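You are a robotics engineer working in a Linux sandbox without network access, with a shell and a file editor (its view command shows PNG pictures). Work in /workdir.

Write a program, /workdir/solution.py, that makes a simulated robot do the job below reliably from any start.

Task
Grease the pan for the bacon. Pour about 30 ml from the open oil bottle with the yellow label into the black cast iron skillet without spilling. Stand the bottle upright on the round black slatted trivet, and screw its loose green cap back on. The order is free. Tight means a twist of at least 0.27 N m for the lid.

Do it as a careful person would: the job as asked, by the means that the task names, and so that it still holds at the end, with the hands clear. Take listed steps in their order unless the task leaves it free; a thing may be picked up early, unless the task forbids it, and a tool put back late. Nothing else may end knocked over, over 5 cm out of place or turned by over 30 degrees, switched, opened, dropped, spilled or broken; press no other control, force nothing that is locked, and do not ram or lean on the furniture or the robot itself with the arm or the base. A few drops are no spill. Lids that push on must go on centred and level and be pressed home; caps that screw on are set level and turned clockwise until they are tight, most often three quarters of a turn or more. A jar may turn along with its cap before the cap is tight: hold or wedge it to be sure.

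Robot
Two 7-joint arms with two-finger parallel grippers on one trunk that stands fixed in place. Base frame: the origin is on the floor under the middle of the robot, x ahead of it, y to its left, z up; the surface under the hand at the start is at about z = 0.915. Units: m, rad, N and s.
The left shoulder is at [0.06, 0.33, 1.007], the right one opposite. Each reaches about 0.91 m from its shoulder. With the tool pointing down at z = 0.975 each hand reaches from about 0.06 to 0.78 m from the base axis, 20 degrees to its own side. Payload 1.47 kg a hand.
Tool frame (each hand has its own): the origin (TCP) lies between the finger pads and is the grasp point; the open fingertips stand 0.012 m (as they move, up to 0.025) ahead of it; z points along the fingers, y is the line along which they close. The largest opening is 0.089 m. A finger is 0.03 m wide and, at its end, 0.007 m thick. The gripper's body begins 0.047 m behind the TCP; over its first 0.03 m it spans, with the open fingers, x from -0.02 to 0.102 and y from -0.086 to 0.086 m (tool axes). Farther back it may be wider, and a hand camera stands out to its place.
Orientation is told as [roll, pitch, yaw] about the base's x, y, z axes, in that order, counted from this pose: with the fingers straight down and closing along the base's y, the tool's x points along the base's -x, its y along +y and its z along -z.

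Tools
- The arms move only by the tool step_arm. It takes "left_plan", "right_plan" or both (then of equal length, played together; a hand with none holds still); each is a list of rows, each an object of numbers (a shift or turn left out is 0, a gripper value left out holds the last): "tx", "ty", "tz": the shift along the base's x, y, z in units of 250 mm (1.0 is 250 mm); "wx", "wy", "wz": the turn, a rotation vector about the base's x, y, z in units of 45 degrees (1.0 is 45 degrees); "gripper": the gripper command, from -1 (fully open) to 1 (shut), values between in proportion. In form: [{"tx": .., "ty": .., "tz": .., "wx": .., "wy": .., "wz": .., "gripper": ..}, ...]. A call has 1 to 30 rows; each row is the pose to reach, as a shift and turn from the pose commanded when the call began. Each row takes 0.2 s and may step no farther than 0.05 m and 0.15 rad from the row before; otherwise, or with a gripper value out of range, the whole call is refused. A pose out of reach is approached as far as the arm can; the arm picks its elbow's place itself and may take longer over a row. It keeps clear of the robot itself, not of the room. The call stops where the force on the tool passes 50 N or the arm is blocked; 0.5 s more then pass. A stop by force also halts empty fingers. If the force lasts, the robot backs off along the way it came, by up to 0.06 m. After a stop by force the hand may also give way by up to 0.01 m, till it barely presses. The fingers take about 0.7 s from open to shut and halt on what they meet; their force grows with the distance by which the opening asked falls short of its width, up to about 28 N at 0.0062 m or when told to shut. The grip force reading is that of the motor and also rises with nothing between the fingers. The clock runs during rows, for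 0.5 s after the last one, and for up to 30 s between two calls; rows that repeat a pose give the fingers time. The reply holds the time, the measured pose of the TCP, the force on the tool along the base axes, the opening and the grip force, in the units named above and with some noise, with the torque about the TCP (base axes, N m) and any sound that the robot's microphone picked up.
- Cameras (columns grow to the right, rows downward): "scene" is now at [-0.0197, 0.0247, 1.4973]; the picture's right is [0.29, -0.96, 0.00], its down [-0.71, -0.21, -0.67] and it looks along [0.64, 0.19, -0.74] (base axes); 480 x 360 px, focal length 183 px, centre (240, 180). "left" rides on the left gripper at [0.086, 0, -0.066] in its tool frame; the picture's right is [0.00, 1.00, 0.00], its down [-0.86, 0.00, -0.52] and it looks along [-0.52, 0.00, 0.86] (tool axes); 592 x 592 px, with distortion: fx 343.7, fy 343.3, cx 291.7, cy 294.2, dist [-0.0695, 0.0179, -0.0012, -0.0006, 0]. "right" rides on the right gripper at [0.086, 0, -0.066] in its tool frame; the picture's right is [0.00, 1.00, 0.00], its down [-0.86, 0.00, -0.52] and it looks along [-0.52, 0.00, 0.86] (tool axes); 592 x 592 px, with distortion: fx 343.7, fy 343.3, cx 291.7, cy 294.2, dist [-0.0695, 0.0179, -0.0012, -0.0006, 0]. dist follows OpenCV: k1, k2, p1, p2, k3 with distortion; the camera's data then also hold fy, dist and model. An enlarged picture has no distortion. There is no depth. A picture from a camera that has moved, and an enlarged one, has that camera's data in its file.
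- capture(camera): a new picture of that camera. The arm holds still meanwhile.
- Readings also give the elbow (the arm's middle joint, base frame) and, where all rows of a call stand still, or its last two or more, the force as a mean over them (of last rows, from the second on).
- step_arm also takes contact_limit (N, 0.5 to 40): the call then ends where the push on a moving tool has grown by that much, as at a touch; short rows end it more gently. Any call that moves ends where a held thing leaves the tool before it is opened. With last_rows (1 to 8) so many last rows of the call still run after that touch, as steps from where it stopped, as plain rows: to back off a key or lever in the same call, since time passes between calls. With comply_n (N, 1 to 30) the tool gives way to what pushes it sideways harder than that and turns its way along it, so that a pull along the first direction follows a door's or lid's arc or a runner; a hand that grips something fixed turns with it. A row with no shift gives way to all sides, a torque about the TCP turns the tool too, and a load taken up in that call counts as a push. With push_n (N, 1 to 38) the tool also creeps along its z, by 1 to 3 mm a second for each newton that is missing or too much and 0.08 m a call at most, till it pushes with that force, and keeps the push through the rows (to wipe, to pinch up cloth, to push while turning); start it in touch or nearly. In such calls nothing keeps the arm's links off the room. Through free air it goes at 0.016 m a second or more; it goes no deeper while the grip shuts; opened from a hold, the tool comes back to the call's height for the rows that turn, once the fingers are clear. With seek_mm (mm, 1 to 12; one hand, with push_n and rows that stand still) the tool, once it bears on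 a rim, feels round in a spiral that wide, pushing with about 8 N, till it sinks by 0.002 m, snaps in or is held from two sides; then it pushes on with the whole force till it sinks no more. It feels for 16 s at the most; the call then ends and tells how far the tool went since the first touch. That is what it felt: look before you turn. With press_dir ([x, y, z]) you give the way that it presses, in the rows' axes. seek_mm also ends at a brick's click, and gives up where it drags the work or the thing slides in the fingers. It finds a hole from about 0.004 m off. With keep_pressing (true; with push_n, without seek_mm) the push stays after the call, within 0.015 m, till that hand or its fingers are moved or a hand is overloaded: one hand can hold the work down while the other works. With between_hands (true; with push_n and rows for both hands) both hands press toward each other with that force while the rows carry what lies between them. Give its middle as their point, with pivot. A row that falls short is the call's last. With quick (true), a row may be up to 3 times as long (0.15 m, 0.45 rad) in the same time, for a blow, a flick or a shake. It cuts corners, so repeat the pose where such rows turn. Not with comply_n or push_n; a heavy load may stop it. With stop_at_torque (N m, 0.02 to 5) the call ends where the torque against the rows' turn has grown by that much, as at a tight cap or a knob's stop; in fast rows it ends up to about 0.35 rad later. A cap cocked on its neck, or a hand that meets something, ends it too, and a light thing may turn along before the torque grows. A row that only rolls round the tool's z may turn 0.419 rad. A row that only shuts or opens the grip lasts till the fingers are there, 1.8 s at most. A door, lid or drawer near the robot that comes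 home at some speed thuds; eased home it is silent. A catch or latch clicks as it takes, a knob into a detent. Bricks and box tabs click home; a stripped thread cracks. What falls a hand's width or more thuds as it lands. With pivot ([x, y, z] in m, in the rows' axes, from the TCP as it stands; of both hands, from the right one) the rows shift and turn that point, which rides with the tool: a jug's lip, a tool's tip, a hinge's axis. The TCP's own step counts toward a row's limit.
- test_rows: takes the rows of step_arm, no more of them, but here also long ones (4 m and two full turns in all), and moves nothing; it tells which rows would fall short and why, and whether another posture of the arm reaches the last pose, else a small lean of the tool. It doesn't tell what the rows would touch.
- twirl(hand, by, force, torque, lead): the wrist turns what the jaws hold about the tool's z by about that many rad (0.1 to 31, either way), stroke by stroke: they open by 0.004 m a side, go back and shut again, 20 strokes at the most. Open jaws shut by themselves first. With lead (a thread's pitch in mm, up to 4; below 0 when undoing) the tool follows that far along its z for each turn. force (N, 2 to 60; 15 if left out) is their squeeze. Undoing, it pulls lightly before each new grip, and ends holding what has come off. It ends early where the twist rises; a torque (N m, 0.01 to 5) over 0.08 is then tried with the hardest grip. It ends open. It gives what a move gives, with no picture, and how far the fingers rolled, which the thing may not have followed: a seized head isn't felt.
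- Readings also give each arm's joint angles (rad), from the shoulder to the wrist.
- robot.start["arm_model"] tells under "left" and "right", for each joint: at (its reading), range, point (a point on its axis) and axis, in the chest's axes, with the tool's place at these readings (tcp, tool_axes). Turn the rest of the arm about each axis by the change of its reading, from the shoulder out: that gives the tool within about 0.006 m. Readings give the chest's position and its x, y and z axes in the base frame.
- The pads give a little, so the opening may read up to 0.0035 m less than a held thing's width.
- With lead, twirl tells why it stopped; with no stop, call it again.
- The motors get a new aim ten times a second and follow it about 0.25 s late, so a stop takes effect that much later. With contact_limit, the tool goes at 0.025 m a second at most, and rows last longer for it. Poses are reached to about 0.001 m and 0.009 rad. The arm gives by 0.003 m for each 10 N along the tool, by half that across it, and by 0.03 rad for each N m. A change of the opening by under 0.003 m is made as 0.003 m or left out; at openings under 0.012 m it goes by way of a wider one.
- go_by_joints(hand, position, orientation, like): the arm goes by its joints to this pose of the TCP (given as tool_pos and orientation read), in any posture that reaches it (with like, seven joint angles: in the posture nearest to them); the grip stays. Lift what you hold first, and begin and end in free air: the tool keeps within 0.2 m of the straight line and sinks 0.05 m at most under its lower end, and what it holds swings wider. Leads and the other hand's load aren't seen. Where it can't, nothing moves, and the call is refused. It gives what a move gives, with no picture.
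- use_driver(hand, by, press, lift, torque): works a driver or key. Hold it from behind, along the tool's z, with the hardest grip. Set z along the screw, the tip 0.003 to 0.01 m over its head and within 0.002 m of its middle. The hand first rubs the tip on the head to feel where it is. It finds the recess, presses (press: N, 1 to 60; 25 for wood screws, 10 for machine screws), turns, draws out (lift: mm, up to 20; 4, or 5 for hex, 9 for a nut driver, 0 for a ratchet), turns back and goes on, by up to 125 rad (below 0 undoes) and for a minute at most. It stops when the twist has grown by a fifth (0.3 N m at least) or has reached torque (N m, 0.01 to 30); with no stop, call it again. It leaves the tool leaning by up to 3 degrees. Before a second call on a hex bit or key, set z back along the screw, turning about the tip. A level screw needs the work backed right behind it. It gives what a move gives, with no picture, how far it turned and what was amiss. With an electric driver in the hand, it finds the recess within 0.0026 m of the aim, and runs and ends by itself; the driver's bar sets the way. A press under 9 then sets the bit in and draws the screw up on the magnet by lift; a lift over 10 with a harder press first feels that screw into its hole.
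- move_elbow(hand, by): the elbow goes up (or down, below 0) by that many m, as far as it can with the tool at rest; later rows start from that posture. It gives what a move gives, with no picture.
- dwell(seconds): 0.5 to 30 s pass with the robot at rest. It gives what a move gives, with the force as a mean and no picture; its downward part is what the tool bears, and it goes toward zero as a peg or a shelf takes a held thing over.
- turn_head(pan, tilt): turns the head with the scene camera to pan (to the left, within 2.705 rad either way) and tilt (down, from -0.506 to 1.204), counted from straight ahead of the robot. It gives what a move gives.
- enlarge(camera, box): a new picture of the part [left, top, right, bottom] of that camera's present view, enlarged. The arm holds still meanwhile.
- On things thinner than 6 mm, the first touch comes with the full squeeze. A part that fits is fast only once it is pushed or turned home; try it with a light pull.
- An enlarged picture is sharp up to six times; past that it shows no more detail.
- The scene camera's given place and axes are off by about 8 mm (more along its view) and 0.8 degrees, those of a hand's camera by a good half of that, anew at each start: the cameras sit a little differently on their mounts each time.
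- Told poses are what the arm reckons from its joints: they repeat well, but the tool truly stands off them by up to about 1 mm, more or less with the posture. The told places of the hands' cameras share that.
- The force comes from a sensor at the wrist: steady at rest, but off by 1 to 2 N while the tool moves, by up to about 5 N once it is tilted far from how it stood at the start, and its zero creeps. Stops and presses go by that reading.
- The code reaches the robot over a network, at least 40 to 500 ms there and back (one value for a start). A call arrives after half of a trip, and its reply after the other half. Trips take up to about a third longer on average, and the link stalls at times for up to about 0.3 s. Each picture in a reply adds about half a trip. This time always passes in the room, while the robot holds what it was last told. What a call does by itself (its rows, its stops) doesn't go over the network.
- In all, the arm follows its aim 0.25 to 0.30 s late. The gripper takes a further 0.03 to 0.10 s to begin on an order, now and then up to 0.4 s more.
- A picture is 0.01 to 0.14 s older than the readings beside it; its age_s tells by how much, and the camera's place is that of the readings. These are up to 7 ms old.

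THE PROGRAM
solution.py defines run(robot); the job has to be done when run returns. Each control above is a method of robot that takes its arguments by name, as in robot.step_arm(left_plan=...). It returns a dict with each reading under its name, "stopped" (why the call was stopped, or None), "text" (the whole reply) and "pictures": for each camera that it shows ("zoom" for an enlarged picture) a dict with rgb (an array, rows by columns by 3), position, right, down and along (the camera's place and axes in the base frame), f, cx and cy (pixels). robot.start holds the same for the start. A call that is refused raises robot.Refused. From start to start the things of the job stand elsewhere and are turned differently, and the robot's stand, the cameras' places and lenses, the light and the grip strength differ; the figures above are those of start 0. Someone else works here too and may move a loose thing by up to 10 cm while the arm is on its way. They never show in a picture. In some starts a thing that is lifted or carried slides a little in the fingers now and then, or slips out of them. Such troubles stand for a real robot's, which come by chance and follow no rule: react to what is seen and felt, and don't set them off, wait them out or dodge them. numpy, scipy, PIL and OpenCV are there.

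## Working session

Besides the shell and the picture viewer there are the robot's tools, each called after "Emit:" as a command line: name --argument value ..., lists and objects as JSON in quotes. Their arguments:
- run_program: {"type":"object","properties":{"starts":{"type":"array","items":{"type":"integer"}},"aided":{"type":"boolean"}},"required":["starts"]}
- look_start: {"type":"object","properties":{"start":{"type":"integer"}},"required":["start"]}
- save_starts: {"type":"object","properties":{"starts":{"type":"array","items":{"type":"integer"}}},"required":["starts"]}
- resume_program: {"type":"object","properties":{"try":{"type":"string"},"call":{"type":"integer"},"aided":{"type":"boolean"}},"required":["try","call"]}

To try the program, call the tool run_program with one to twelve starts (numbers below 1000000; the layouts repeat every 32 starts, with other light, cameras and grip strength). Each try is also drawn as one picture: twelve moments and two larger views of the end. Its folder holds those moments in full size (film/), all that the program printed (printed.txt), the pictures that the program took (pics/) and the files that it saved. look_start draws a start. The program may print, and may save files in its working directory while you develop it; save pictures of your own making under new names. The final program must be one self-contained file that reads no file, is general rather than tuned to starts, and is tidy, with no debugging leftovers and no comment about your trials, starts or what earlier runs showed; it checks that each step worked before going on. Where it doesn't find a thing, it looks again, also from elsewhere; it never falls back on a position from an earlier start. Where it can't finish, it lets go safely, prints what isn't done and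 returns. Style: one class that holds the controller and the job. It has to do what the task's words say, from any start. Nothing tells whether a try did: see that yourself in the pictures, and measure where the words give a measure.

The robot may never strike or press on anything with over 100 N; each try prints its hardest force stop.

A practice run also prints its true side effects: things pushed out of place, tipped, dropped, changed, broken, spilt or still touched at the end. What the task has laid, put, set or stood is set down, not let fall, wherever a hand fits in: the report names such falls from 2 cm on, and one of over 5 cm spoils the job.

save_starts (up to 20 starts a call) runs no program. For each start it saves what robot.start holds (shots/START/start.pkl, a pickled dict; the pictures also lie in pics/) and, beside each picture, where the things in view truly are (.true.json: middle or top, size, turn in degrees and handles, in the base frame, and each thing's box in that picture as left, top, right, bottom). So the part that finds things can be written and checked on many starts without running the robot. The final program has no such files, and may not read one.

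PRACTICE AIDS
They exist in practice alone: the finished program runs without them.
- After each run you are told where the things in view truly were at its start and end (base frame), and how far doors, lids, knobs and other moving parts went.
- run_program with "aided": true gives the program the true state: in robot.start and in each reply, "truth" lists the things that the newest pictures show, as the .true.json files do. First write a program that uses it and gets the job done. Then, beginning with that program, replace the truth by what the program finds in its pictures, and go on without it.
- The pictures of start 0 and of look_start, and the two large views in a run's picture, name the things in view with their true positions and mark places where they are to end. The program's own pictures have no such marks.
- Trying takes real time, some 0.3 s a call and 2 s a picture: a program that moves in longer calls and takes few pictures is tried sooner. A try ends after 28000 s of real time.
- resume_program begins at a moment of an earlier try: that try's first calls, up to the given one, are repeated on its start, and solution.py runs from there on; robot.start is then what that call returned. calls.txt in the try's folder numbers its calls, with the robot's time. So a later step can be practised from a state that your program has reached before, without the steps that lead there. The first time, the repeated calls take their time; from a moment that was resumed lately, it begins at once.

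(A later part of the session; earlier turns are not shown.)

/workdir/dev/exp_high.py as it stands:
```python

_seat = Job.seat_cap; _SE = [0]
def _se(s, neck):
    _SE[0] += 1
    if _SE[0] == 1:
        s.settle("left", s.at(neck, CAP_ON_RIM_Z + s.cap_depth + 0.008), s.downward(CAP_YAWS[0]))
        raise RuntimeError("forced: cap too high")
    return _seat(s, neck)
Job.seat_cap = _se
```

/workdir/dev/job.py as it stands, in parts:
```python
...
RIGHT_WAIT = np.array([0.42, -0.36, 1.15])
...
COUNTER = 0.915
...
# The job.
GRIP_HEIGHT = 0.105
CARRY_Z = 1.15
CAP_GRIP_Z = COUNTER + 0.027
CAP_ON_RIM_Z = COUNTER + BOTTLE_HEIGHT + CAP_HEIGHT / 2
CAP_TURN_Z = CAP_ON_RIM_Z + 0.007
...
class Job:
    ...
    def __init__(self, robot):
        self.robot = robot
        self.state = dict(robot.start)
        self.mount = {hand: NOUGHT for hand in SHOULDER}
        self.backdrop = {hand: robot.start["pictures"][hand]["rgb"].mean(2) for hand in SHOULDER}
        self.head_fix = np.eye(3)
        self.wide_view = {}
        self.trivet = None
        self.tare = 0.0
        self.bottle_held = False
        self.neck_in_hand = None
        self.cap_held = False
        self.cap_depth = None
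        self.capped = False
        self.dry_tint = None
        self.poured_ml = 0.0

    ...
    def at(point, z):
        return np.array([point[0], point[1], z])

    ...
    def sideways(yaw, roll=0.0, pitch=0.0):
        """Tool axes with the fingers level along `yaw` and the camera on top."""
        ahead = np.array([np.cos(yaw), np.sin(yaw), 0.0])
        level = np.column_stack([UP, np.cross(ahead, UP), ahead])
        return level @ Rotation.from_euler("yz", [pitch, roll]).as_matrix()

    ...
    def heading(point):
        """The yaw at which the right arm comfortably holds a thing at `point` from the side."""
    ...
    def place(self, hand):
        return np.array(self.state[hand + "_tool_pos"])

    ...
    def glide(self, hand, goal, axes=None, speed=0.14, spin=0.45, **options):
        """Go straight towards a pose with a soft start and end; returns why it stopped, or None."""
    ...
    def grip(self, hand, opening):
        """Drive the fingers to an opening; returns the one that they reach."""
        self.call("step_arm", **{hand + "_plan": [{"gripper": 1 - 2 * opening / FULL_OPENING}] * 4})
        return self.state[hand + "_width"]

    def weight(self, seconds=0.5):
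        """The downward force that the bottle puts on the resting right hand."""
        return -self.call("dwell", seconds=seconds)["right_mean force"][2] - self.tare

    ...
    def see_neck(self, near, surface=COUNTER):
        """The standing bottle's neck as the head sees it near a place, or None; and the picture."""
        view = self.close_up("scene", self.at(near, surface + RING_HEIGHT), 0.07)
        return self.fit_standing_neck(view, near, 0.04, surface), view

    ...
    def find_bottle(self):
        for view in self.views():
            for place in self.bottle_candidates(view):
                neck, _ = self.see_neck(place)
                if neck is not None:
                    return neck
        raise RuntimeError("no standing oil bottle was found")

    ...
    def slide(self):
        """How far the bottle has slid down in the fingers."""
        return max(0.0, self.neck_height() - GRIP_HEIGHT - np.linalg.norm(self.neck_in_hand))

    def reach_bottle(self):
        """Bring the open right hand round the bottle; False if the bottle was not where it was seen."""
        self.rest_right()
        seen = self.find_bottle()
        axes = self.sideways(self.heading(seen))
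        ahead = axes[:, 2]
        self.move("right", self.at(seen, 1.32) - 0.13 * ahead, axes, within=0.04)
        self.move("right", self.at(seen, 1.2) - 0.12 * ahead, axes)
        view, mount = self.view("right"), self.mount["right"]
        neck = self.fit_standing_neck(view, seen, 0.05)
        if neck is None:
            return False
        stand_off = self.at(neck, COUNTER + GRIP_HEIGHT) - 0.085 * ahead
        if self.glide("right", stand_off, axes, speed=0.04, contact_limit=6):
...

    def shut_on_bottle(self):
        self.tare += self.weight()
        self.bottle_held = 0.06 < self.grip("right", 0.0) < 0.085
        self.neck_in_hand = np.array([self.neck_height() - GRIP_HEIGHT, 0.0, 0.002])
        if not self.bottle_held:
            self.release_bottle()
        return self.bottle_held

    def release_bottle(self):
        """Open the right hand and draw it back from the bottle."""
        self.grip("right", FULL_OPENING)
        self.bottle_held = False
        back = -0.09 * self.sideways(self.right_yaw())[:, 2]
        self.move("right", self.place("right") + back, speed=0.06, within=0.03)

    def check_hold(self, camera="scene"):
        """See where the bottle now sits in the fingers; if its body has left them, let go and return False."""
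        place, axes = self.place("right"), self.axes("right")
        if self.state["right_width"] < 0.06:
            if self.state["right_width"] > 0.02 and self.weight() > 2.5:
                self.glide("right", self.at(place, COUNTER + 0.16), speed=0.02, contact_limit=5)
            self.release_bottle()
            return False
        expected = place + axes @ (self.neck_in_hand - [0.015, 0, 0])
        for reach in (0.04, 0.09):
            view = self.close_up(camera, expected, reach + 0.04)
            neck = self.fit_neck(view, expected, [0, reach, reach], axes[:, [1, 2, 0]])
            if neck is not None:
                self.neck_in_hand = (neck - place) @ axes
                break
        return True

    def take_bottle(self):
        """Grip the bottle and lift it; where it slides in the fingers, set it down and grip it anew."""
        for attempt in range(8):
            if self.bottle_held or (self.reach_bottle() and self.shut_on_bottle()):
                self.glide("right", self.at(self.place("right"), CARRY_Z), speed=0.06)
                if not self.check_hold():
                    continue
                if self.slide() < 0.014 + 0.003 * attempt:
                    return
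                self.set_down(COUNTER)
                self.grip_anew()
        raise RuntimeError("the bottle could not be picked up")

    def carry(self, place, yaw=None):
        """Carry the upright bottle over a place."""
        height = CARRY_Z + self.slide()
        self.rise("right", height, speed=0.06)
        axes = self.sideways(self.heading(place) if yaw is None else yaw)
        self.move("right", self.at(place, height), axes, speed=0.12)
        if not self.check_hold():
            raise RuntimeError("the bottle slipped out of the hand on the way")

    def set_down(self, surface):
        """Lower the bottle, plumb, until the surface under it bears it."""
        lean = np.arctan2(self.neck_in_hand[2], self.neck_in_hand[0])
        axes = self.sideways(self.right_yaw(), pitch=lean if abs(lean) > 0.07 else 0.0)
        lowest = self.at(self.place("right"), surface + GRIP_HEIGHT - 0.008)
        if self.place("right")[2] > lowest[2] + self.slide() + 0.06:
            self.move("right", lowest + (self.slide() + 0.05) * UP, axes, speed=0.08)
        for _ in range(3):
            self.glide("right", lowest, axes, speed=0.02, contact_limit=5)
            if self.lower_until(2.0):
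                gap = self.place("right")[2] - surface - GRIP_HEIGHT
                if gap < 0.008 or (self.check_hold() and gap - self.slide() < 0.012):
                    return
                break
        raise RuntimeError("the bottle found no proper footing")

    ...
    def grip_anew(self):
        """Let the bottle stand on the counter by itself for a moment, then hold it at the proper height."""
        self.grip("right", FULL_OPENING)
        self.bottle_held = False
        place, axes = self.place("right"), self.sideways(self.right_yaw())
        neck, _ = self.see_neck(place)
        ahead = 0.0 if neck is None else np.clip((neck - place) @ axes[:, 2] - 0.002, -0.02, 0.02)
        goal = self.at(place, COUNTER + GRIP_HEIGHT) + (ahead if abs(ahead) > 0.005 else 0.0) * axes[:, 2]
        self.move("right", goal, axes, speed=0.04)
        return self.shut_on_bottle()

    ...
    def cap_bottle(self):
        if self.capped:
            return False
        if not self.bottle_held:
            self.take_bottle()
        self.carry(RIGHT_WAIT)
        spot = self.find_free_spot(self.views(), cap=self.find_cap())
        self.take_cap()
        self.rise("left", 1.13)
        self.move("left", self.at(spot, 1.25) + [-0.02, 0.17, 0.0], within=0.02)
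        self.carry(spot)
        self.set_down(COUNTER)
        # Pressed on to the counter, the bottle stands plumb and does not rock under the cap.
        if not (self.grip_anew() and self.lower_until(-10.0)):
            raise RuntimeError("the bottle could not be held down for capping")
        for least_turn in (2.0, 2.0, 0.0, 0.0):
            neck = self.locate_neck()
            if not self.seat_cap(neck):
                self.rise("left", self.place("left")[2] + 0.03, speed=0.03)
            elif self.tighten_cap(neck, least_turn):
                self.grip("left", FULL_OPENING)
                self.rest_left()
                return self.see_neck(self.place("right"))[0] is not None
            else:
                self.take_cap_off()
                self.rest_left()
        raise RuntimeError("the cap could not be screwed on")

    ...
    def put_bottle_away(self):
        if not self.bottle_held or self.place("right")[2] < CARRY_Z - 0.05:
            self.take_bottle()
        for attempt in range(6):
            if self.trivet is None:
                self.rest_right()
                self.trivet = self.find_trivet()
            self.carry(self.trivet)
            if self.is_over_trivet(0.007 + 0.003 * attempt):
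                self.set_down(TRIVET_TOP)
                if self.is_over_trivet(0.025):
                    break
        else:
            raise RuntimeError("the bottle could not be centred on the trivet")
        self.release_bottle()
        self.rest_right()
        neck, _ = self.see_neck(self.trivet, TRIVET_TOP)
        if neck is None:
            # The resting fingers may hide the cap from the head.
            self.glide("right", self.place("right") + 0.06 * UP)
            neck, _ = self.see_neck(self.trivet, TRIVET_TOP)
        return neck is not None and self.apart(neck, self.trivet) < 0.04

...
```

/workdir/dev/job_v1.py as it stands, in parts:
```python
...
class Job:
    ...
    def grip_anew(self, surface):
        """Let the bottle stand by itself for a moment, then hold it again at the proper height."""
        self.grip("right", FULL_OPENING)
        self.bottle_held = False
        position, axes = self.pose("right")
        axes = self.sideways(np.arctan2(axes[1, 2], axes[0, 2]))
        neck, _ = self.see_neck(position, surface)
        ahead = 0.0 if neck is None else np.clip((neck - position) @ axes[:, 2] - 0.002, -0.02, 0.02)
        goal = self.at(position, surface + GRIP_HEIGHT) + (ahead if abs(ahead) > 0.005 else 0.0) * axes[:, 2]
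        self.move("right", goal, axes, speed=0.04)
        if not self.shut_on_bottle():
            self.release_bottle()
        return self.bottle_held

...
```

```bash
cd /workdir; cp dev/job_v7.py dev/job.py; python - <<'EOF'
s = open('dev/job.py').read()
def rep(old, new):
    global s
    assert s.count(old) == 1, (s.count(old), old)
    s = s.replace(old, new)
rep('''GRIP_HEIGHT = 0.105
''', '''GRIP_HEIGHT = 0.105
# The thin bottle is square: this opening holds it however it is turned, without crushing its flat sides.
BOTTLE_GRIP = 0.0625
''')
rep('''        self.neck_in_hand = None
''', '''        self.footing = COUNTER
        self.neck_in_hand = None
''')
rep('''        seen = self.find_bottle()
        axes = self.sideways(self.heading(seen))
''', '''        seen, self.footing = self.find_bottle(), COUNTER
        axes = self.sideways(self.heading(seen))
''')
rep('''    def shut_on_bottle(self):
        self.tare += self.weight()
        self.bottle_held = 0.06 < self.grip("right", 0.0) < 0.085
''', '''    def feels_bottle(self):
        return BOTTLE_GRIP + 0.002 < self.state["right_width"] < 0.085

    def shut_on_bottle(self):
        self.tare += self.weight()
        self.grip("right", BOTTLE_GRIP)
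        self.bottle_held = self.feels_bottle()
''')
rep('''        if self.state["right_width"] < 0.06:
            if self.state["right_width"] > 0.02 and self.weight() > 2.5:
                self.glide("right", self.at(place, COUNTER + 0.16), speed=0.02, contact_limit=5)
            self.release_bottle()
''', '''        if not self.feels_bottle():
            self.release_bottle()
''')
rep('''                self.set_down(COUNTER)
                self.grip_anew()
        raise''', '''                self.set_down(self.footing)
                self.grip_anew()
        raise''')
rep('''    def carry(self, place, yaw=None):
        """Carry the upright bottle over a place."""
''', '''    def have_bottle_lifted(self):
        if not self.bottle_held or self.place("right")[2] < CARRY_Z - 0.05:
            self.take_bottle()

    def carry(self, place, yaw=None):
        """Carry the upright bottle over a place."""
        self.have_bottle_lifted()
''')
rep('''        lean = np.arctan2(self.neck_in_hand[2], self.neck_in_hand[0])
''', '''        self.footing = surface
        lean = np.arctan2(self.neck_in_hand[2], self.neck_in_hand[0])
''')
rep('''"""Let the bottle stand on the counter by itself for a moment''', '''"""Let the bottle stand by itself for a moment''')
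rep('''        neck, _ = self.see_neck(place)
        ahead = 0.0''', '''        neck, _ = self.see_neck(place, self.footing)
        ahead = 0.0''')
rep('''self.at(place, COUNTER + GRIP_HEIGHT) + (ahead''', '''self.at(place, self.footing + GRIP_HEIGHT) + (ahead''')
rep('''        if not self.bottle_held:
            self.take_bottle()
        self.carry(RIGHT_WAIT)
''', '''        self.carry(RIGHT_WAIT)
''')
rep('''        if not self.bottle_held or self.place("right")[2] < CARRY_Z - 0.05:
            self.take_bottle()
        for attempt in range(6):
''', '''        self.have_bottle_lifted()
        for attempt in range(6):
''')
open('dev/job.py', 'w').write(s)
EOF
cp dev/job.py dev/job_v9.py; awk 'length>120' dev/job.py; diff dev/job_v7.py dev/job.py; grep -n -B3 -A22 "left the tool" runs/037_start12/trace.txt | cut -c1-220 | head -60
```

```text
51a52,53
> # The thin bottle is square: this opening holds it however it is turned, without crushing its flat sides.
> BOTTLE_GRIP = 0.0625
78a81
>         self.footing = COUNTER
538c541
<         seen = self.find_bottle()
---
>         seen, self.footing = self.find_bottle(), COUNTER
567a571,573
>     def feels_bottle(self):
>         return BOTTLE_GRIP + 0.002 < self.state["right_width"] < 0.085
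> 
570c576,577
<         self.bottle_held = 0.06 < self.grip("right", 0.0) < 0.085
---
>         self.grip("right", BOTTLE_GRIP)
>         self.bottle_held = self.feels_bottle()
586,588c593
<         if self.state["right_width"] < 0.06:
<             if self.state["right_width"] > 0.02 and self.weight() > 2.5:
<                 self.glide("right", self.at(place, COUNTER + 0.16), speed=0.02, contact_limit=5)
---
>         if not self.feels_bottle():
609c614
<                 self.set_down(COUNTER)
---
>                 self.set_down(self.footing)
612a618,621
>     def have_bottle_lifted(self):
>         if not self.bottle_held or self.place("right")[2] < CARRY_Z - 0.05:
>             self.take_bottle()
> 
614a624
>         self.have_bottle_lifted()
623a634
>         self.footing = surface
648c659
<         """Let the bottle stand on the counter by itself for a moment, then hold it at the proper height."""
---
>         """Let the bottle stand by itself for a moment, then hold it at the proper height."""
652c663
<         neck, _ = self.see_neck(place)
---
>         neck, _ = self.see_neck(place, self.footing)
654c665
<         goal = self.at(place, COUNTER + GRIP_HEIGHT) + (ahead if abs(ahead) > 0.005 else 0.0) * axes[:, 2]
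---
>         goal = self.at(place, self.footing + GRIP_HEIGHT) + (ahead if abs(ahead) > 0.005 else 0.0) * axes[:, 2]
942,943d952
<         if not self.bottle_held:
<             self.take_bottle()
977,978c986
<         if not self.bottle_held or self.place("right")[2] < CARRY_Z - 0.05:
<             self.take_bottle()
---
>         self.have_bottle_lifted()
50-  49.9     weight () -> 0.26
51-  51.5     grip (right,0) -> 0.076
52-  51.5    shut_on_bottle () -> True
53:  55.1    CALL 36 step_arm [0.4431, 0.1516, 1.1508] [0.2811, 0.4184, 1.34] ['stopped in row 11 (right hand): the held thing left the tool; the commanded pose is now the measured one']
54-  56.2     weight () -> -1.39
55-  58.1      grip (right,0.0887) -> 0.0889
56-  60.4     release_bottle () -> None
57-  60.4    check_hold () -> False
58-  65.9     rest_right () -> None
59-  67.2      TRUE bottle [0.439, 0.163, 1.051] -104.0 0 
60-  67.2      bottle_candidates (<view 15>) -> ([0.445, 0.165, 0.915],[0.365, 0.465, 0.915],[0.15, 0.47, 0.915])
61-  69.0      face ([0.445, 0.165, 1.1695]) -> None
62-  69.0        search fit_ring [0.4392, 0.1642, 1.1695] 0.94 
63-  69.0      fit_ring (<view 17>,[0.445, 0.165, 1.1695],(0.04,0.04,0),<arr>) -> [0.4392, 0.1642, 1.1695]
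64-  69.0     find_bottle () -> [0.4392, 0.1642, 1.1695]
65-  74.0      search calibrate_hand_camera [0.0065, 0.0034, -0.0006] 108.23 
66-  74.0       search fit_ring [0.4395, 0.164, 1.1695] 0.56 
67-  74.0     fit_ring (<view 18>,[0.4392, 0.1642, 1.1695],(0.05,0.05,0),<arr>) -> [0.4395, 0.164, 1.1695]
68-  83.1      search calibrate_hand_camera [0.0059, 0.0031, -0.0004] 108.34 
69-  83.1       search fit_ring [0.4391, 0.1636, 1.1695] 0.56 
70-  83.1     fit_ring (<view 18>,[0.4395, 0.164, 1.1695],(0.015,0.015,0),<arr>) -> [0.4391, 0.1636, 1.1695]
71-  84.6     face ([0.4392, 0.1642, 1.1695]) -> None
72-  84.6       search fit_ring [0.4392, 0.1641, 1.1695] 0.94 
73-  84.6     fit_ring (<view 20>,[0.4392, 0.1642, 1.1695],(0.04,0.04,0),<arr>) -> [0.4392, 0.1641, 1.1695]
74-  84.6     calibrate_head (<view 20>,[0.4392, 0.1641, 1.1695],[0.4391, 0.1636, 1.1695]) -> None
75-  88.5     face ([0.4391, 0.1636, 1.1695]) -> None
```

```bash
cd /workdir; python - <<'EOF'
s = open('dev/job.py').read()
def rep(old, new):
    global s
    assert s.count(old) == 1, (s.count(old), old)
    s = s.replace(old, new)
rep('''                self.glide("right", self.at(self.place("right"), CARRY_Z), speed=0.06)
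                if not self.check_hold():
                    continue
                if self.slide() < 0.014 + 0.003 * attempt:
''', '''                allowed = self.slide() + 0.014 + 0.003 * attempt
                self.glide("right", self.at(self.place("right"), CARRY_Z), speed=0.06)
                if not self.check_hold():
                    continue
                if self.slide() < allowed:
''')
open('dev/job.py', 'w').write(s)
EOF
cp dev/job.py dev/job_v9.py; cat dev/job.py dev/harness.py dev/exp_high.py > solution.py; cat dev/sumr.py | head -40
```

```text
import sys,glob,re,collections
for d in sorted(glob.glob('/workdir/runs/%s_*'%sys.argv[1])):
    L=open(d+'/trace.txt').read().split('\n'); sc=collections.defaultdict(list); ev=[]; pud=[]
    for l in L:
        m=re.search(r'search (\w+) \[.*\] (-?[\d.]+) ?(LOW)?',l)
        if m: sc[m[1]].append(float(m[2]))
        if m and m[3]: ev.append('%s LOW %s@%s'%(m[1],m[2],l.split()[0]))
        if 'twirl' in l: ev.append('twirl '+str(re.findall(r'rolled: (-?[\d.]+)',l))+('' if 'torque asked' in l else l[l.index('stopp'):][:80] if 'stopp' in l else ' nostop')+' z'+re.findall(r', ([\d.]+)\] \[\'',l)[0])
        elif 'since the first touch' in l: ev.append('seek'+re.findall(r'touch: (\[.*?\])',l)[0])
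        elif 'CALL' in l and 'changed by as much' not in l: ev.append(l[:6]+l[l.rindex('] [')+2:][:130])
        if 'puddle_ml' in l: pud.append('%.0f'%float(l.split()[-1]))
        if 'TRUE bottle' in l and 'in hand' in l:
            h=eval(l[l.index('in hand')+8:])
            if abs(h[0]-0.031)>0.005 or abs(h[2])>0.007: ev.append('slid%s@%s'%([round(x*1e3) for x in h],l.split()[0]))
        if '-> False' in l and not 'lower_until' in l: ev.append(l.split()[1]+' False@'+l.split()[0])
    print(d[-9:],' '.join('%s %.2f'%(k.replace('fit_','')[:6],min(x for x in v if x>0.0 or len(v)==1)) for k,v in sc.items()),'|',','.join(pud))
    print('    ','; '.join(ev)[:900]); t=open(d+'/printed.txt').read()
    if 'Trouble' in t or 'Not done' in t: print('    ',t[:600])
```

Emit:
run_program --starts '[18,116,30,12,3,3202]' --aided true

```text
start 18: the program ran to its end; ended at 784 s after 388 calls; force stops 1, the hardest at 50 N; side effects: none; picture: runs/046_start18/film.png
truly, at the start (base frame, m): sunflower oil bottle middle [0.475, 0.059, 1.051], turned -134.0 degrees; cast iron skillet middle [0.822, -0.05, 0.954], turned 39.0 degrees; trivet top [0.37, -0.232, 0.933], turned -114.0 degrees; trivet middle [0.37, -0.232, 0.924], turned -114.0 degrees; lid middle [0.36, -0.03, 0.924], turned -90.0 degrees; pepper mill middle [0.4, 0.4, 1.005], turned -90.0 degrees
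truly, at the end (base frame, m): sunflower oil bottle middle [0.371, -0.234, 1.069], turned -100.0 degrees; cast iron skillet middle [0.822, -0.05, 0.954], turned 39.0 degrees; lid middle [0.371, -0.234, 1.201], turned -78.0 degrees; pepper mill middle [0.4, 0.4, 1.005], turned -90.0 degrees; trivet middle [0.37, -0.232, 0.924], turned -114.0 degrees
truly, parts that move: disposer button slides from 0 (shut) to 6 (open) mm: -0 at the start, -0 to -0 on the way, -0 at the end; soap pump slides from 0 (shut) to 14 (open) mm: -0 at the start, -0 to -0 on the way, -0 at the end
Trouble: forced: cap too high
Trouble: the left hand did not get to [0.41 0.1  1.13]: stopped in row 6 (left hand): the held thing left the tool; the commanded pose is now the measured one
About 31 ml of oil are in the skillet.
All done.

start 116: the program ran to its end; ended at 626 s after 335 calls; force stops 0; side effects: none; picture: runs/046_start116/film.png
truly, at the start (base frame, m): sunflower oil bottle middle [0.405, 0.332, 1.051], turned -30.0 degrees; cast iron skillet middle [0.819, -0.094, 0.954], turned 7.0 degrees; trivet top [0.429, -0.273, 0.933], turned -130.0 degrees; trivet middle [0.429, -0.273, 0.924], turned -130.0 degrees; soap pump middle [0.584, -0.562, 1.053], slid to -0.0 (shut 0.0, open 0.014); soap spout collar middle [0.584, -0.546, 1.031], turned to 0.0 degrees (shut 0.0, open 60.0); disposer button middle [0.578, -0.442, 0.933], slid to -0.0 (shut 0.0, open 0.006); lid middle [0.36, 0.02, 0.924], turned -90.0 degrees
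truly, at the end (base frame, m): sunflower oil bottle middle [0.427, -0.26, 1.069], turned -23.0 degrees; cast iron skillet middle [0.819, -0.094, 0.954], turned 7.0 degrees; lid middle [0.427, -0.26, 1.201], turned -161.0 degrees; pepper mill middle [0.4, 0.45, 1.005], turned -90.0 degrees; trivet middle [0.429, -0.273, 0.924], turned -130.0 degrees; soap pump middle [0.584, -0.562, 1.053], slid to -0.0 (shut 0.0, open 0.014); disposer button middle [0.578, -0.442, 0.933], slid to -0.0 (shut 0.0, open 0.006)
truly, parts that move: soap pump slides from 0 (shut) to 14 (open) mm: -0 at the start, -0 to -0 on the way, -0 at the end; soap spout collar turns from 0 (shut) to 60 (open) degrees: 0 at the start, 0 to 0 on the way, 0 at the end; disposer button slides from 0 (shut) to 6 (open) mm: -0 at the start, -0 to -0 on the way, -0 at the end
Trouble: forced: cap too high
About 30 ml of oil are in the skillet.
All done.

start 30: the program ran to its end; ended at 550 s after 295 calls; force stops 0; side effects: none; picture: runs/046_start30/film.png
truly, at the start (base frame, m): sunflower oil bottle middle [0.427, 0.16, 1.051], turned 177.0 degrees; cast iron skillet middle [0.955, -0.213, 0.954], turned -6.0 degrees; trivet top [0.54, -0.236, 0.933], turned -162.0 degrees; lid middle [0.51, -0.08, 0.924], turned -90.0 degrees
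truly, at the end (base frame, m): sunflower oil bottle middle [0.548, -0.233, 1.069], turned 147.0 degrees; cast iron skillet middle [0.955, -0.213, 0.954], turned -6.0 degrees; trivet top [0.54, -0.236, 0.933], turned -162.0 degrees; lid middle [0.548, -0.233, 1.201], turned -160.0 degrees; trivet middle [0.54, -0.236, 0.924], turned -162.0 degrees; pepper mill middle [0.55, 0.35, 1.005], turned -90.0 degrees
truly, parts that move: disposer button slides from 0 (shut) to 6 (open) mm: -0 at the start, -0 to -0 on the way, -0 at the end; soap pump slides from 0 (shut) to 14 (open) mm: -0 at the start, -0 to -0 on the way, -0 at the end; soap spout collar turns from 0 (shut) to 60 (open) degrees: 0 at the start, 0 to 0 on the way, 0 at the end
Trouble: forced: cap too high
About 30 ml of oil are in the skillet.
All done.

start 12: the program ran to its end; ended at 461 s after 283 calls; force stops 0; side effects: none; picture: runs/046_start12/film.png
truly, at the start (base frame, m): sunflower oil bottle middle [0.444, 0.152, 1.051], turned -119.0 degrees; cast iron skillet middle [0.765, -0.053, 0.954], turned 175.0 degrees; trivet top [0.418, -0.184, 0.933], turned -116.0 degrees; lid middle [0.31, 0.02, 0.924], turned -90.0 degrees; trivet middle [0.418, -0.184, 0.924], turned -116.0 degrees; pepper mill middle [0.35, 0.45, 1.005], turned -90.0 degrees
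truly, at the end (base frame, m): sunflower oil bottle middle [0.419, -0.177, 1.069], turned -103.0 degrees; cast iron skillet middle [0.765, -0.053, 0.954], turned 175.0 degrees; lid middle [0.419, -0.177, 1.201], turned -141.0 degrees; pepper mill middle [0.35, 0.45, 1.005], turned -90.0 degrees; trivet middle [0.418, -0.184, 0.924], turned -116.0 degrees; soap pump middle [0.534, -0.562, 1.053], slid to -0.0 (shut 0.0, open 0.014); disposer button middle [0.528, -0.442, 0.933], slid to -0.0 (shut 0.0, open 0.006)
truly, parts that move: soap pump slides from 0 (shut) to 14 (open) mm: -0 at the start, -0 to -0 on the way, -0 at the end; disposer button slides from 0 (shut) to 6 (open) mm: -0 at the start, -0 to -0 on the way, -0 at the end; large zone key slides from 0 (shut) to 2 (open) mm: -0 at the start, -0 to -0 on the way, -0 at the end; hob minus key slides from 0 (shut) to 2 (open) mm: -0 at the start, -0 to -0 on the way, -0 at the end
Trouble: forced: cap too high
About 31 ml of oil are in the skillet.
All done.

start 3: the program ran to its end; ended at 538 s after 285 calls; force stops 0; side effects: none; picture: runs/046_start3/film.png
truly, at the start (base frame, m): sunflower oil bottle middle [0.503, -0.021, 1.051], turned 144.0 degrees; cast iron skillet middle [0.859, -0.027, 0.954], turned -10.0 degrees; trivet top [0.47, -0.261, 0.933], turned 134.0 degrees; lid middle [0.36, 0.07, 0.924], turned -90.0 degrees; trivet middle [0.47, -0.261, 0.924], turned 134.0 degrees
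truly, at the end (base frame, m): sunflower oil bottle middle [0.475, -0.258, 1.069], turned 149.0 degrees; cast iron skillet middle [0.859, -0.027, 0.954], turned -10.0 degrees; lid middle [0.475, -0.258, 1.201], turned -161.0 degrees; pepper mill middle [0.4, 0.5, 1.005], turned -90.0 degrees; trivet middle [0.47, -0.261, 0.924], turned 134.0 degrees; soap pump middle [0.584, -0.512, 1.053], slid to -0.0 (shut 0.0, open 0.014); disposer button middle [0.578, -0.392, 0.933], slid to -0.0 (shut 0.0, open 0.006)
truly, parts that move: soap pump slides from 0 (shut) to 14 (open) mm: -0 at the start, -0 to -0 on the way, -0 at the end; soap spout collar turns from 0 (shut) to 60 (open) degrees: 0 at the start, 0 to 0 on the way, 0 at the end; disposer button slides from 0 (shut) to 6 (open) mm: -0 at the start, -0 to -0 on the way, -0 at the end; small zone key slides from 0 (shut) to 2 (open) mm: -0 at the start, -0 to -0 on the way, -0 at the end; large zone key slides from 0 (shut) to 2 (open) mm: -0 at the start, -0 to -0 on the way, -0 at the end; hob power key slides from 0 (shut) to 2 (open) mm: -0 at the start, -0 to -0 on the way, -0 at the end; hob minus key slides from 0 (shut) to 2 (open) mm: -0 at the start, -0 to -0 on the way, -0 at the end; hob plus key slides from 0 (shut) to 2 (open) mm: -0 at the start, -0 to -0 on the way, -0 at the end
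Trouble: forced: cap too high
About 32 ml of oil are in the skillet.
All done.

start 3202: the program ran to its end; ended at 550 s after 299 calls; force stops 0; side effects: none; picture: runs/046_start3202/film.png
truly, at the start (base frame, m): sunflower oil bottle middle [0.454, 0.197, 1.051], turned 109.0 degrees; cast iron skillet middle [0.965, -0.213, 0.954], turned -6.0 degrees; trivet top [0.567, -0.331, 0.933], turned 133.0 degrees; pepper mill middle [0.5, 0.3, 1.005], turned -90.0 degrees; lid middle [0.46, -0.13, 0.924], turned -90.0 degrees
truly, at the end (base frame, m): sunflower oil bottle middle [0.564, -0.326, 1.069], turned 85.0 degrees; cast iron skillet middle [0.965, -0.213, 0.954], turned -6.0 degrees; lid middle [0.564, -0.326, 1.201], turned -174.0 degrees; trivet middle [0.567, -0.331, 0.924], turned 133.0 degrees; pepper mill middle [0.5, 0.3, 1.005], turned -90.0 degrees
truly, parts that move: disposer button slides from 0 (shut) to 6 (open) mm: -0 at the start, -0 to -0 on the way, -0 at the end; soap pump slides from 0 (shut) to 14 (open) mm: -0 at the start, -0 to -0 on the way, -0 at the end
Trouble: forced: cap too high
About 30 ml of oil are in the skillet.
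All done.
```

```bash
cd /workdir; cp dev/job.py solution.py; python dev/sumr.py 046 | grep -v -E "^(About|All done|$)" | cut -c1-1000; n=$(grep -n -E "passed|50 N|force" runs/046_start18/trace.txt | grep -v "changed by as much" | head -1 | cut -d: -f1); sed -n "$((n-16)),$((n+16))p" runs/046_start18/trace.txt | cut -c1-330; grep -h "grip (right,0.06" runs/046_*/trace.txt | awk '{printf "%s ", $NF}'
```

```text
_start116 trivet 0.52 pan 0.45 ring 0.40 calibr 47.58 cap 0.59 | 0,0,0,0,0,0,1,5,11,15,18,23,27,30
     slid[26, 0, 4]@59.3; slid[24, 0, 4]@178.2; slid[22, 0, 3]@224.5; slid[23, -1, 2]@236.2; slid[-18, 0, 8]@272.3; slid[-20, 0, 8]@283.5; slid[-23, 0, 18]@287.2; slid[-4, 0, 0]@392.4; slid[-5, -1, 0]@404.0; slid[-6, 0, 2]@407.7; cap_is_seated False@511.5; seek[-0.0002, -0.0003, -0.0001]; twirl ['4.625'] z1.2015; is_over_trivet False@596.7
     Trouble: forced: cap too high
6_start12 trivet 0.50 pan 0.40 ring 0.35 calibr 74.79 cap 0.65 | 0,0,0,0,3,9,15,20,24,31
     slid[24, 0, 1]@339.0; slid[23, 0, 4]@352.3; cap_is_seated False@373.0; seek[-0.0003, 0.0012, -0.0114]; twirl ['4.224'] z1.2019; is_over_trivet False@436.4
     Trouble: forced: cap too high
6_start18 trivet 0.46 pan 0.42 ring 0.31 calibr 95.51 cap 0.36 loose_ 0.80 | 0,0,0,0,2,5,13,22,28,31
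     slid[33, -1, 8]@287.1; slid[30, -1, 8]@340.1;  446.4['heard: thud', 'stopped in row 6 (left hand): the held thing left the tool; the commanded pose is now the measured one']; centre_cap False@490.4; fit_cap LOW 0.49@537.7; fit_cap LOW 0.36@546.0; fit_cap LOW 0.43@548.9; centre_cap False@568.3; slid[20, -1, 0]@651.8; slid[21, 0, 0]@663.9; slid[19, 0, 6]@667.4;  691.2['stops so far: 1, the hardest at 50 N', 'stopped in row 10 (right hand): the force on the tool passed its limit at 50 N (the read;  694.5['stops so far: 1, the hardest at 50 N'];  695.9['stops so far: 1, the hardest at 50 N'];  697.2['stops so far: 1, the hardest at 50 N'];  698.5['stops so far: 1, the hardest at 50 N']; twirl ['4.66'] z1.2012;  736.2['stops so far: 1, the hardest at 50 N'];  737.8['stops so far: 1, the hardest at 50 N'];  740.5['stops so far: 1, the hardest at 50 N'];  744.1['stops so far: 1, the hardest at 
     Trouble: forced: cap too high
Trouble: the left hand did not get to [0.41 0.1  1.13]: stopped in row 6 (left hand): the held thing left the tool; the commanded pose is now the measured one
46_start3 trivet 0.56 pan 0.25 ring 0.32 calibr 67.47 cap 0.66 | 0,0,0,0,2,6,9,16,24,28,32
     cap_is_seated False@430.3; seek[0.0019, 0.0026, 0.0003]; twirl ['4.241'] z1.2028
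     Trouble: forced: cap too high
6_start30 trivet 0.44 pan 0.46 ring 0.36 calibr 99.52 cap 0.66 | 0,0,0,0,2,7,16,23,30
     slid[24, 0, -1]@60.4; slid[25, 1, -1]@78.7; slid[25, 1, -1]@91.9; slid[25, 1, -1]@96.9; slid[25, 1, -1]@102.0; slid[25, 1, -1]@107.0; slid[25, 1, -1]@119.3; slid[20, 0, -1]@153.8; slid[12, 1, -1]@200.5; slid[12, 0, -2]@212.2; slid[12, 1, 2]@216.3; twirl ['4.503'] z1.2012; slid[21, 1, 0]@513.7; is_over_trivet False@516.3; slid[21, 1, 0]@520.9; slid[21, 1, 1]@534.5
     Trouble: forced: cap too high
start3202 trivet 0.49 pan 0.49 ring 0.35 calibr 79.25 cap 0.58 | 0,0,0,0,0,0,0,1,5,9,12,22,30
     slid[18, 0, 5]@260.1; slid[18, 0, 5]@268.9; slid[16, 0, 5]@304.4; slid[15, 0, 4]@316.0; cap_is_seated False@449.6; seek[0.0015, 0.0028, -0.0113]; twirl ['4.66'] z1.2015; is_over_trivet False@520.5
     Trouble: forced: cap too high
 680.3    TRUE bottle [0.412, 0.109, 1.052] -105.0 1 in hand [0.0325, -0.0, 0.0021]
 680.3    TRUE lid [0.412, 0.107, 1.226] -74.0 0 in hand [0.0008, 0.0001, 0.018]
 680.3      search fit_cap [0.4119, 0.1078, 1.226] 0.82 
 680.3    see_cap_in_hand (<view 107>) -> True
 680.3      search fit_ring [0.4132, 0.111, 1.1695] 0.31 
 680.3    fit_ring (<view 107>,[0.4117, 0.1067, 1.1695],(0.022,0.022,0),<arr>) -> [0.4132, 0.111, 1.1695]
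 685.7    TRUE bottle [0.412, 0.109, 1.052] -105.0 0 in hand [0.0325, -0.0, 0.0021]
 685.7    TRUE lid [0.413, 0.11, 1.227] -164.0 0 in hand [-0.0001, -0.0006, 0.0174]
 685.7      search fit_cap [0.4128, 0.111, 1.2261] 0.78 
 685.7    see_cap_in_hand (<view 108>) -> True
 685.7      search fit_ring [0.4133, 0.1104, 1.1695] 0.78 
 685.7    fit_ring (<view 108>,[0.4132, 0.111, 1.1695],(0.022,0.022,0),<arr>) -> [0.4133, 0.1104, 1.1695]
 685.7   locate_neck () -> [0.413, 0.1106]
 687.9    TRUE lid [0.413, 0.11, 1.204] -164.0 0 in hand [0.0003, -0.0004, 0.0175]
 687.9      search fit_cap [0.4133, 0.1107, 1.2029] 0.82 
 687.9    see_cap_in_hand (<view 109>) -> True
 691.2    CALL 354 step_arm [0.4115, 0.1077, 1.0177] [0.4127, 0.1104, 1.2033] ['stops so far: 1, the hardest at 50 N', 'stopped in row 10 (right hand): the force on the tool passed its limit at 50 N (the readings are from after the stop); the commanded pose is now the measured one']
 691.2     TRUE bottle [0.412, 0.108, 1.052] -105.0 1 in hand [0.0343, 0.0003, 0.0003]
 691.2     TRUE lid [0.413, 0.11, 1.189] -163.0 1 in hand [-0.0003, -0.0004, 0.0143]
 691.2       search fit_cap [0.4126, 0.1109, 1.1888] 0.66 
 691.2     see_cap_in_hand (<view 110>) -> True
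 691.2    cap_is_seated () -> True
 691.2   seat_cap ([0.413, 0.1106]) -> True
 694.5     CALL 356 step_arm [0.4121, 0.1069, 1.0177] [0.4121, 0.109, 1.2043] ['stops so far: 1, the hardest at 50 N']
 694.5    grip (left,0.046) -> 0.0464
 695.9    CALL 357 step_arm [0.412, 0.1069, 1.0177] [0.4138, 0.1116, 1.2046] ['stops so far: 1, the hardest at 50 N']
 697.2    CALL 358 step_arm [0.4121, 0.1069, 1.0177] [0.4125, 0.1103, 1.2044] ['stops so far: 1, the hardest at 50 N']
 698.5    CALL 359 step_arm [0.412, 0.1069, 1.0177] [0.4127, 0.1103, 1.2034] ['stops so far: 1, the hardest at 50 N']
 734.1    CALL 360 twirl [0.4121, 0.107, 1.0177] [0.4118, 0.1083, 1.2012] ['stops so far: 1, the hardest at 50 N', 'fingers rolled: 4.66', 'strokes: 4', 'stopped: the twist at the wrist rose to the torque asked for']
 734.1   tighten_cap ([0.413, 0.1106],2) -> True
 736.2    CALL 361 step_arm [0.412, 0.107, 1.0177] [0.4119, 0.1083, 1.2012] ['stops so far: 1, the hardest at 50 N']
 736.2   grip (left,0.0887) -> 0.0887
 737.8    CALL 362 step_arm [0.412, 0.107, 1.0177] [0.4119, 0.1087, 1.2598] ['stops so far: 1, the hardest at 50 N']
0.0785 0.0765 0.0715 0.0715 0.0715 0.0715 0.0745 0.0733 0.071 0.0698 0.0728 0.0725 0.0696 0.0679 0.074 0.0725 0.071 0.0696 0.0693 0.0683 0.0686 0.0683 0.0784 0.0781 0.0773 0.0762 
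```

```bash
cd /workdir; python - <<'EOF'
s = open('dev/job.py').read()
def rep(old, new):
    global s
    assert s.count(old) == 1, (s.count(old), old)
    s = s.replace(old, new)
rep('''    def feels_bottle(self):
''', '''    def feels_bottle(self):
        """Whether the bottle's body keeps the right fingers from reaching the opening asked."""
''')
rep('''    def have_bottle_lifted(self):
''', '''    def have_bottle_lifted(self):
        """Pick the bottle up, unless the hand already holds it aloft."""
''')
open('dev/job.py', 'w').write(s)
print([800000 + 1001 * k for k in range(36)])
EOF
cp dev/job.py dev/job_v9.py; cp dev/job.py solution.py; awk 'length>120' solution.py; python -m pyflakes solution.py 2>&1 | head; python -c "import ast;ast.parse(open('solution.py').read())"; md5sum solution.py
```

```text
[800000, 801001, 802002, 803003, 804004, 805005, 806006, 807007, 808008, 809009, 810010, 811011, 812012, 813013, 814014, 815015, 816016, 817017, 818018, 819019, 820020, 821021, 822022, 823023, 824024, 825025, 826026, 827027, 828028, 829029, 830030, 831031, 832032, 833033, 834034, 835035]
python3.13: No module named pyflakes
93083b1df182c55fc5d9a3e9635d7359  solution.py
```

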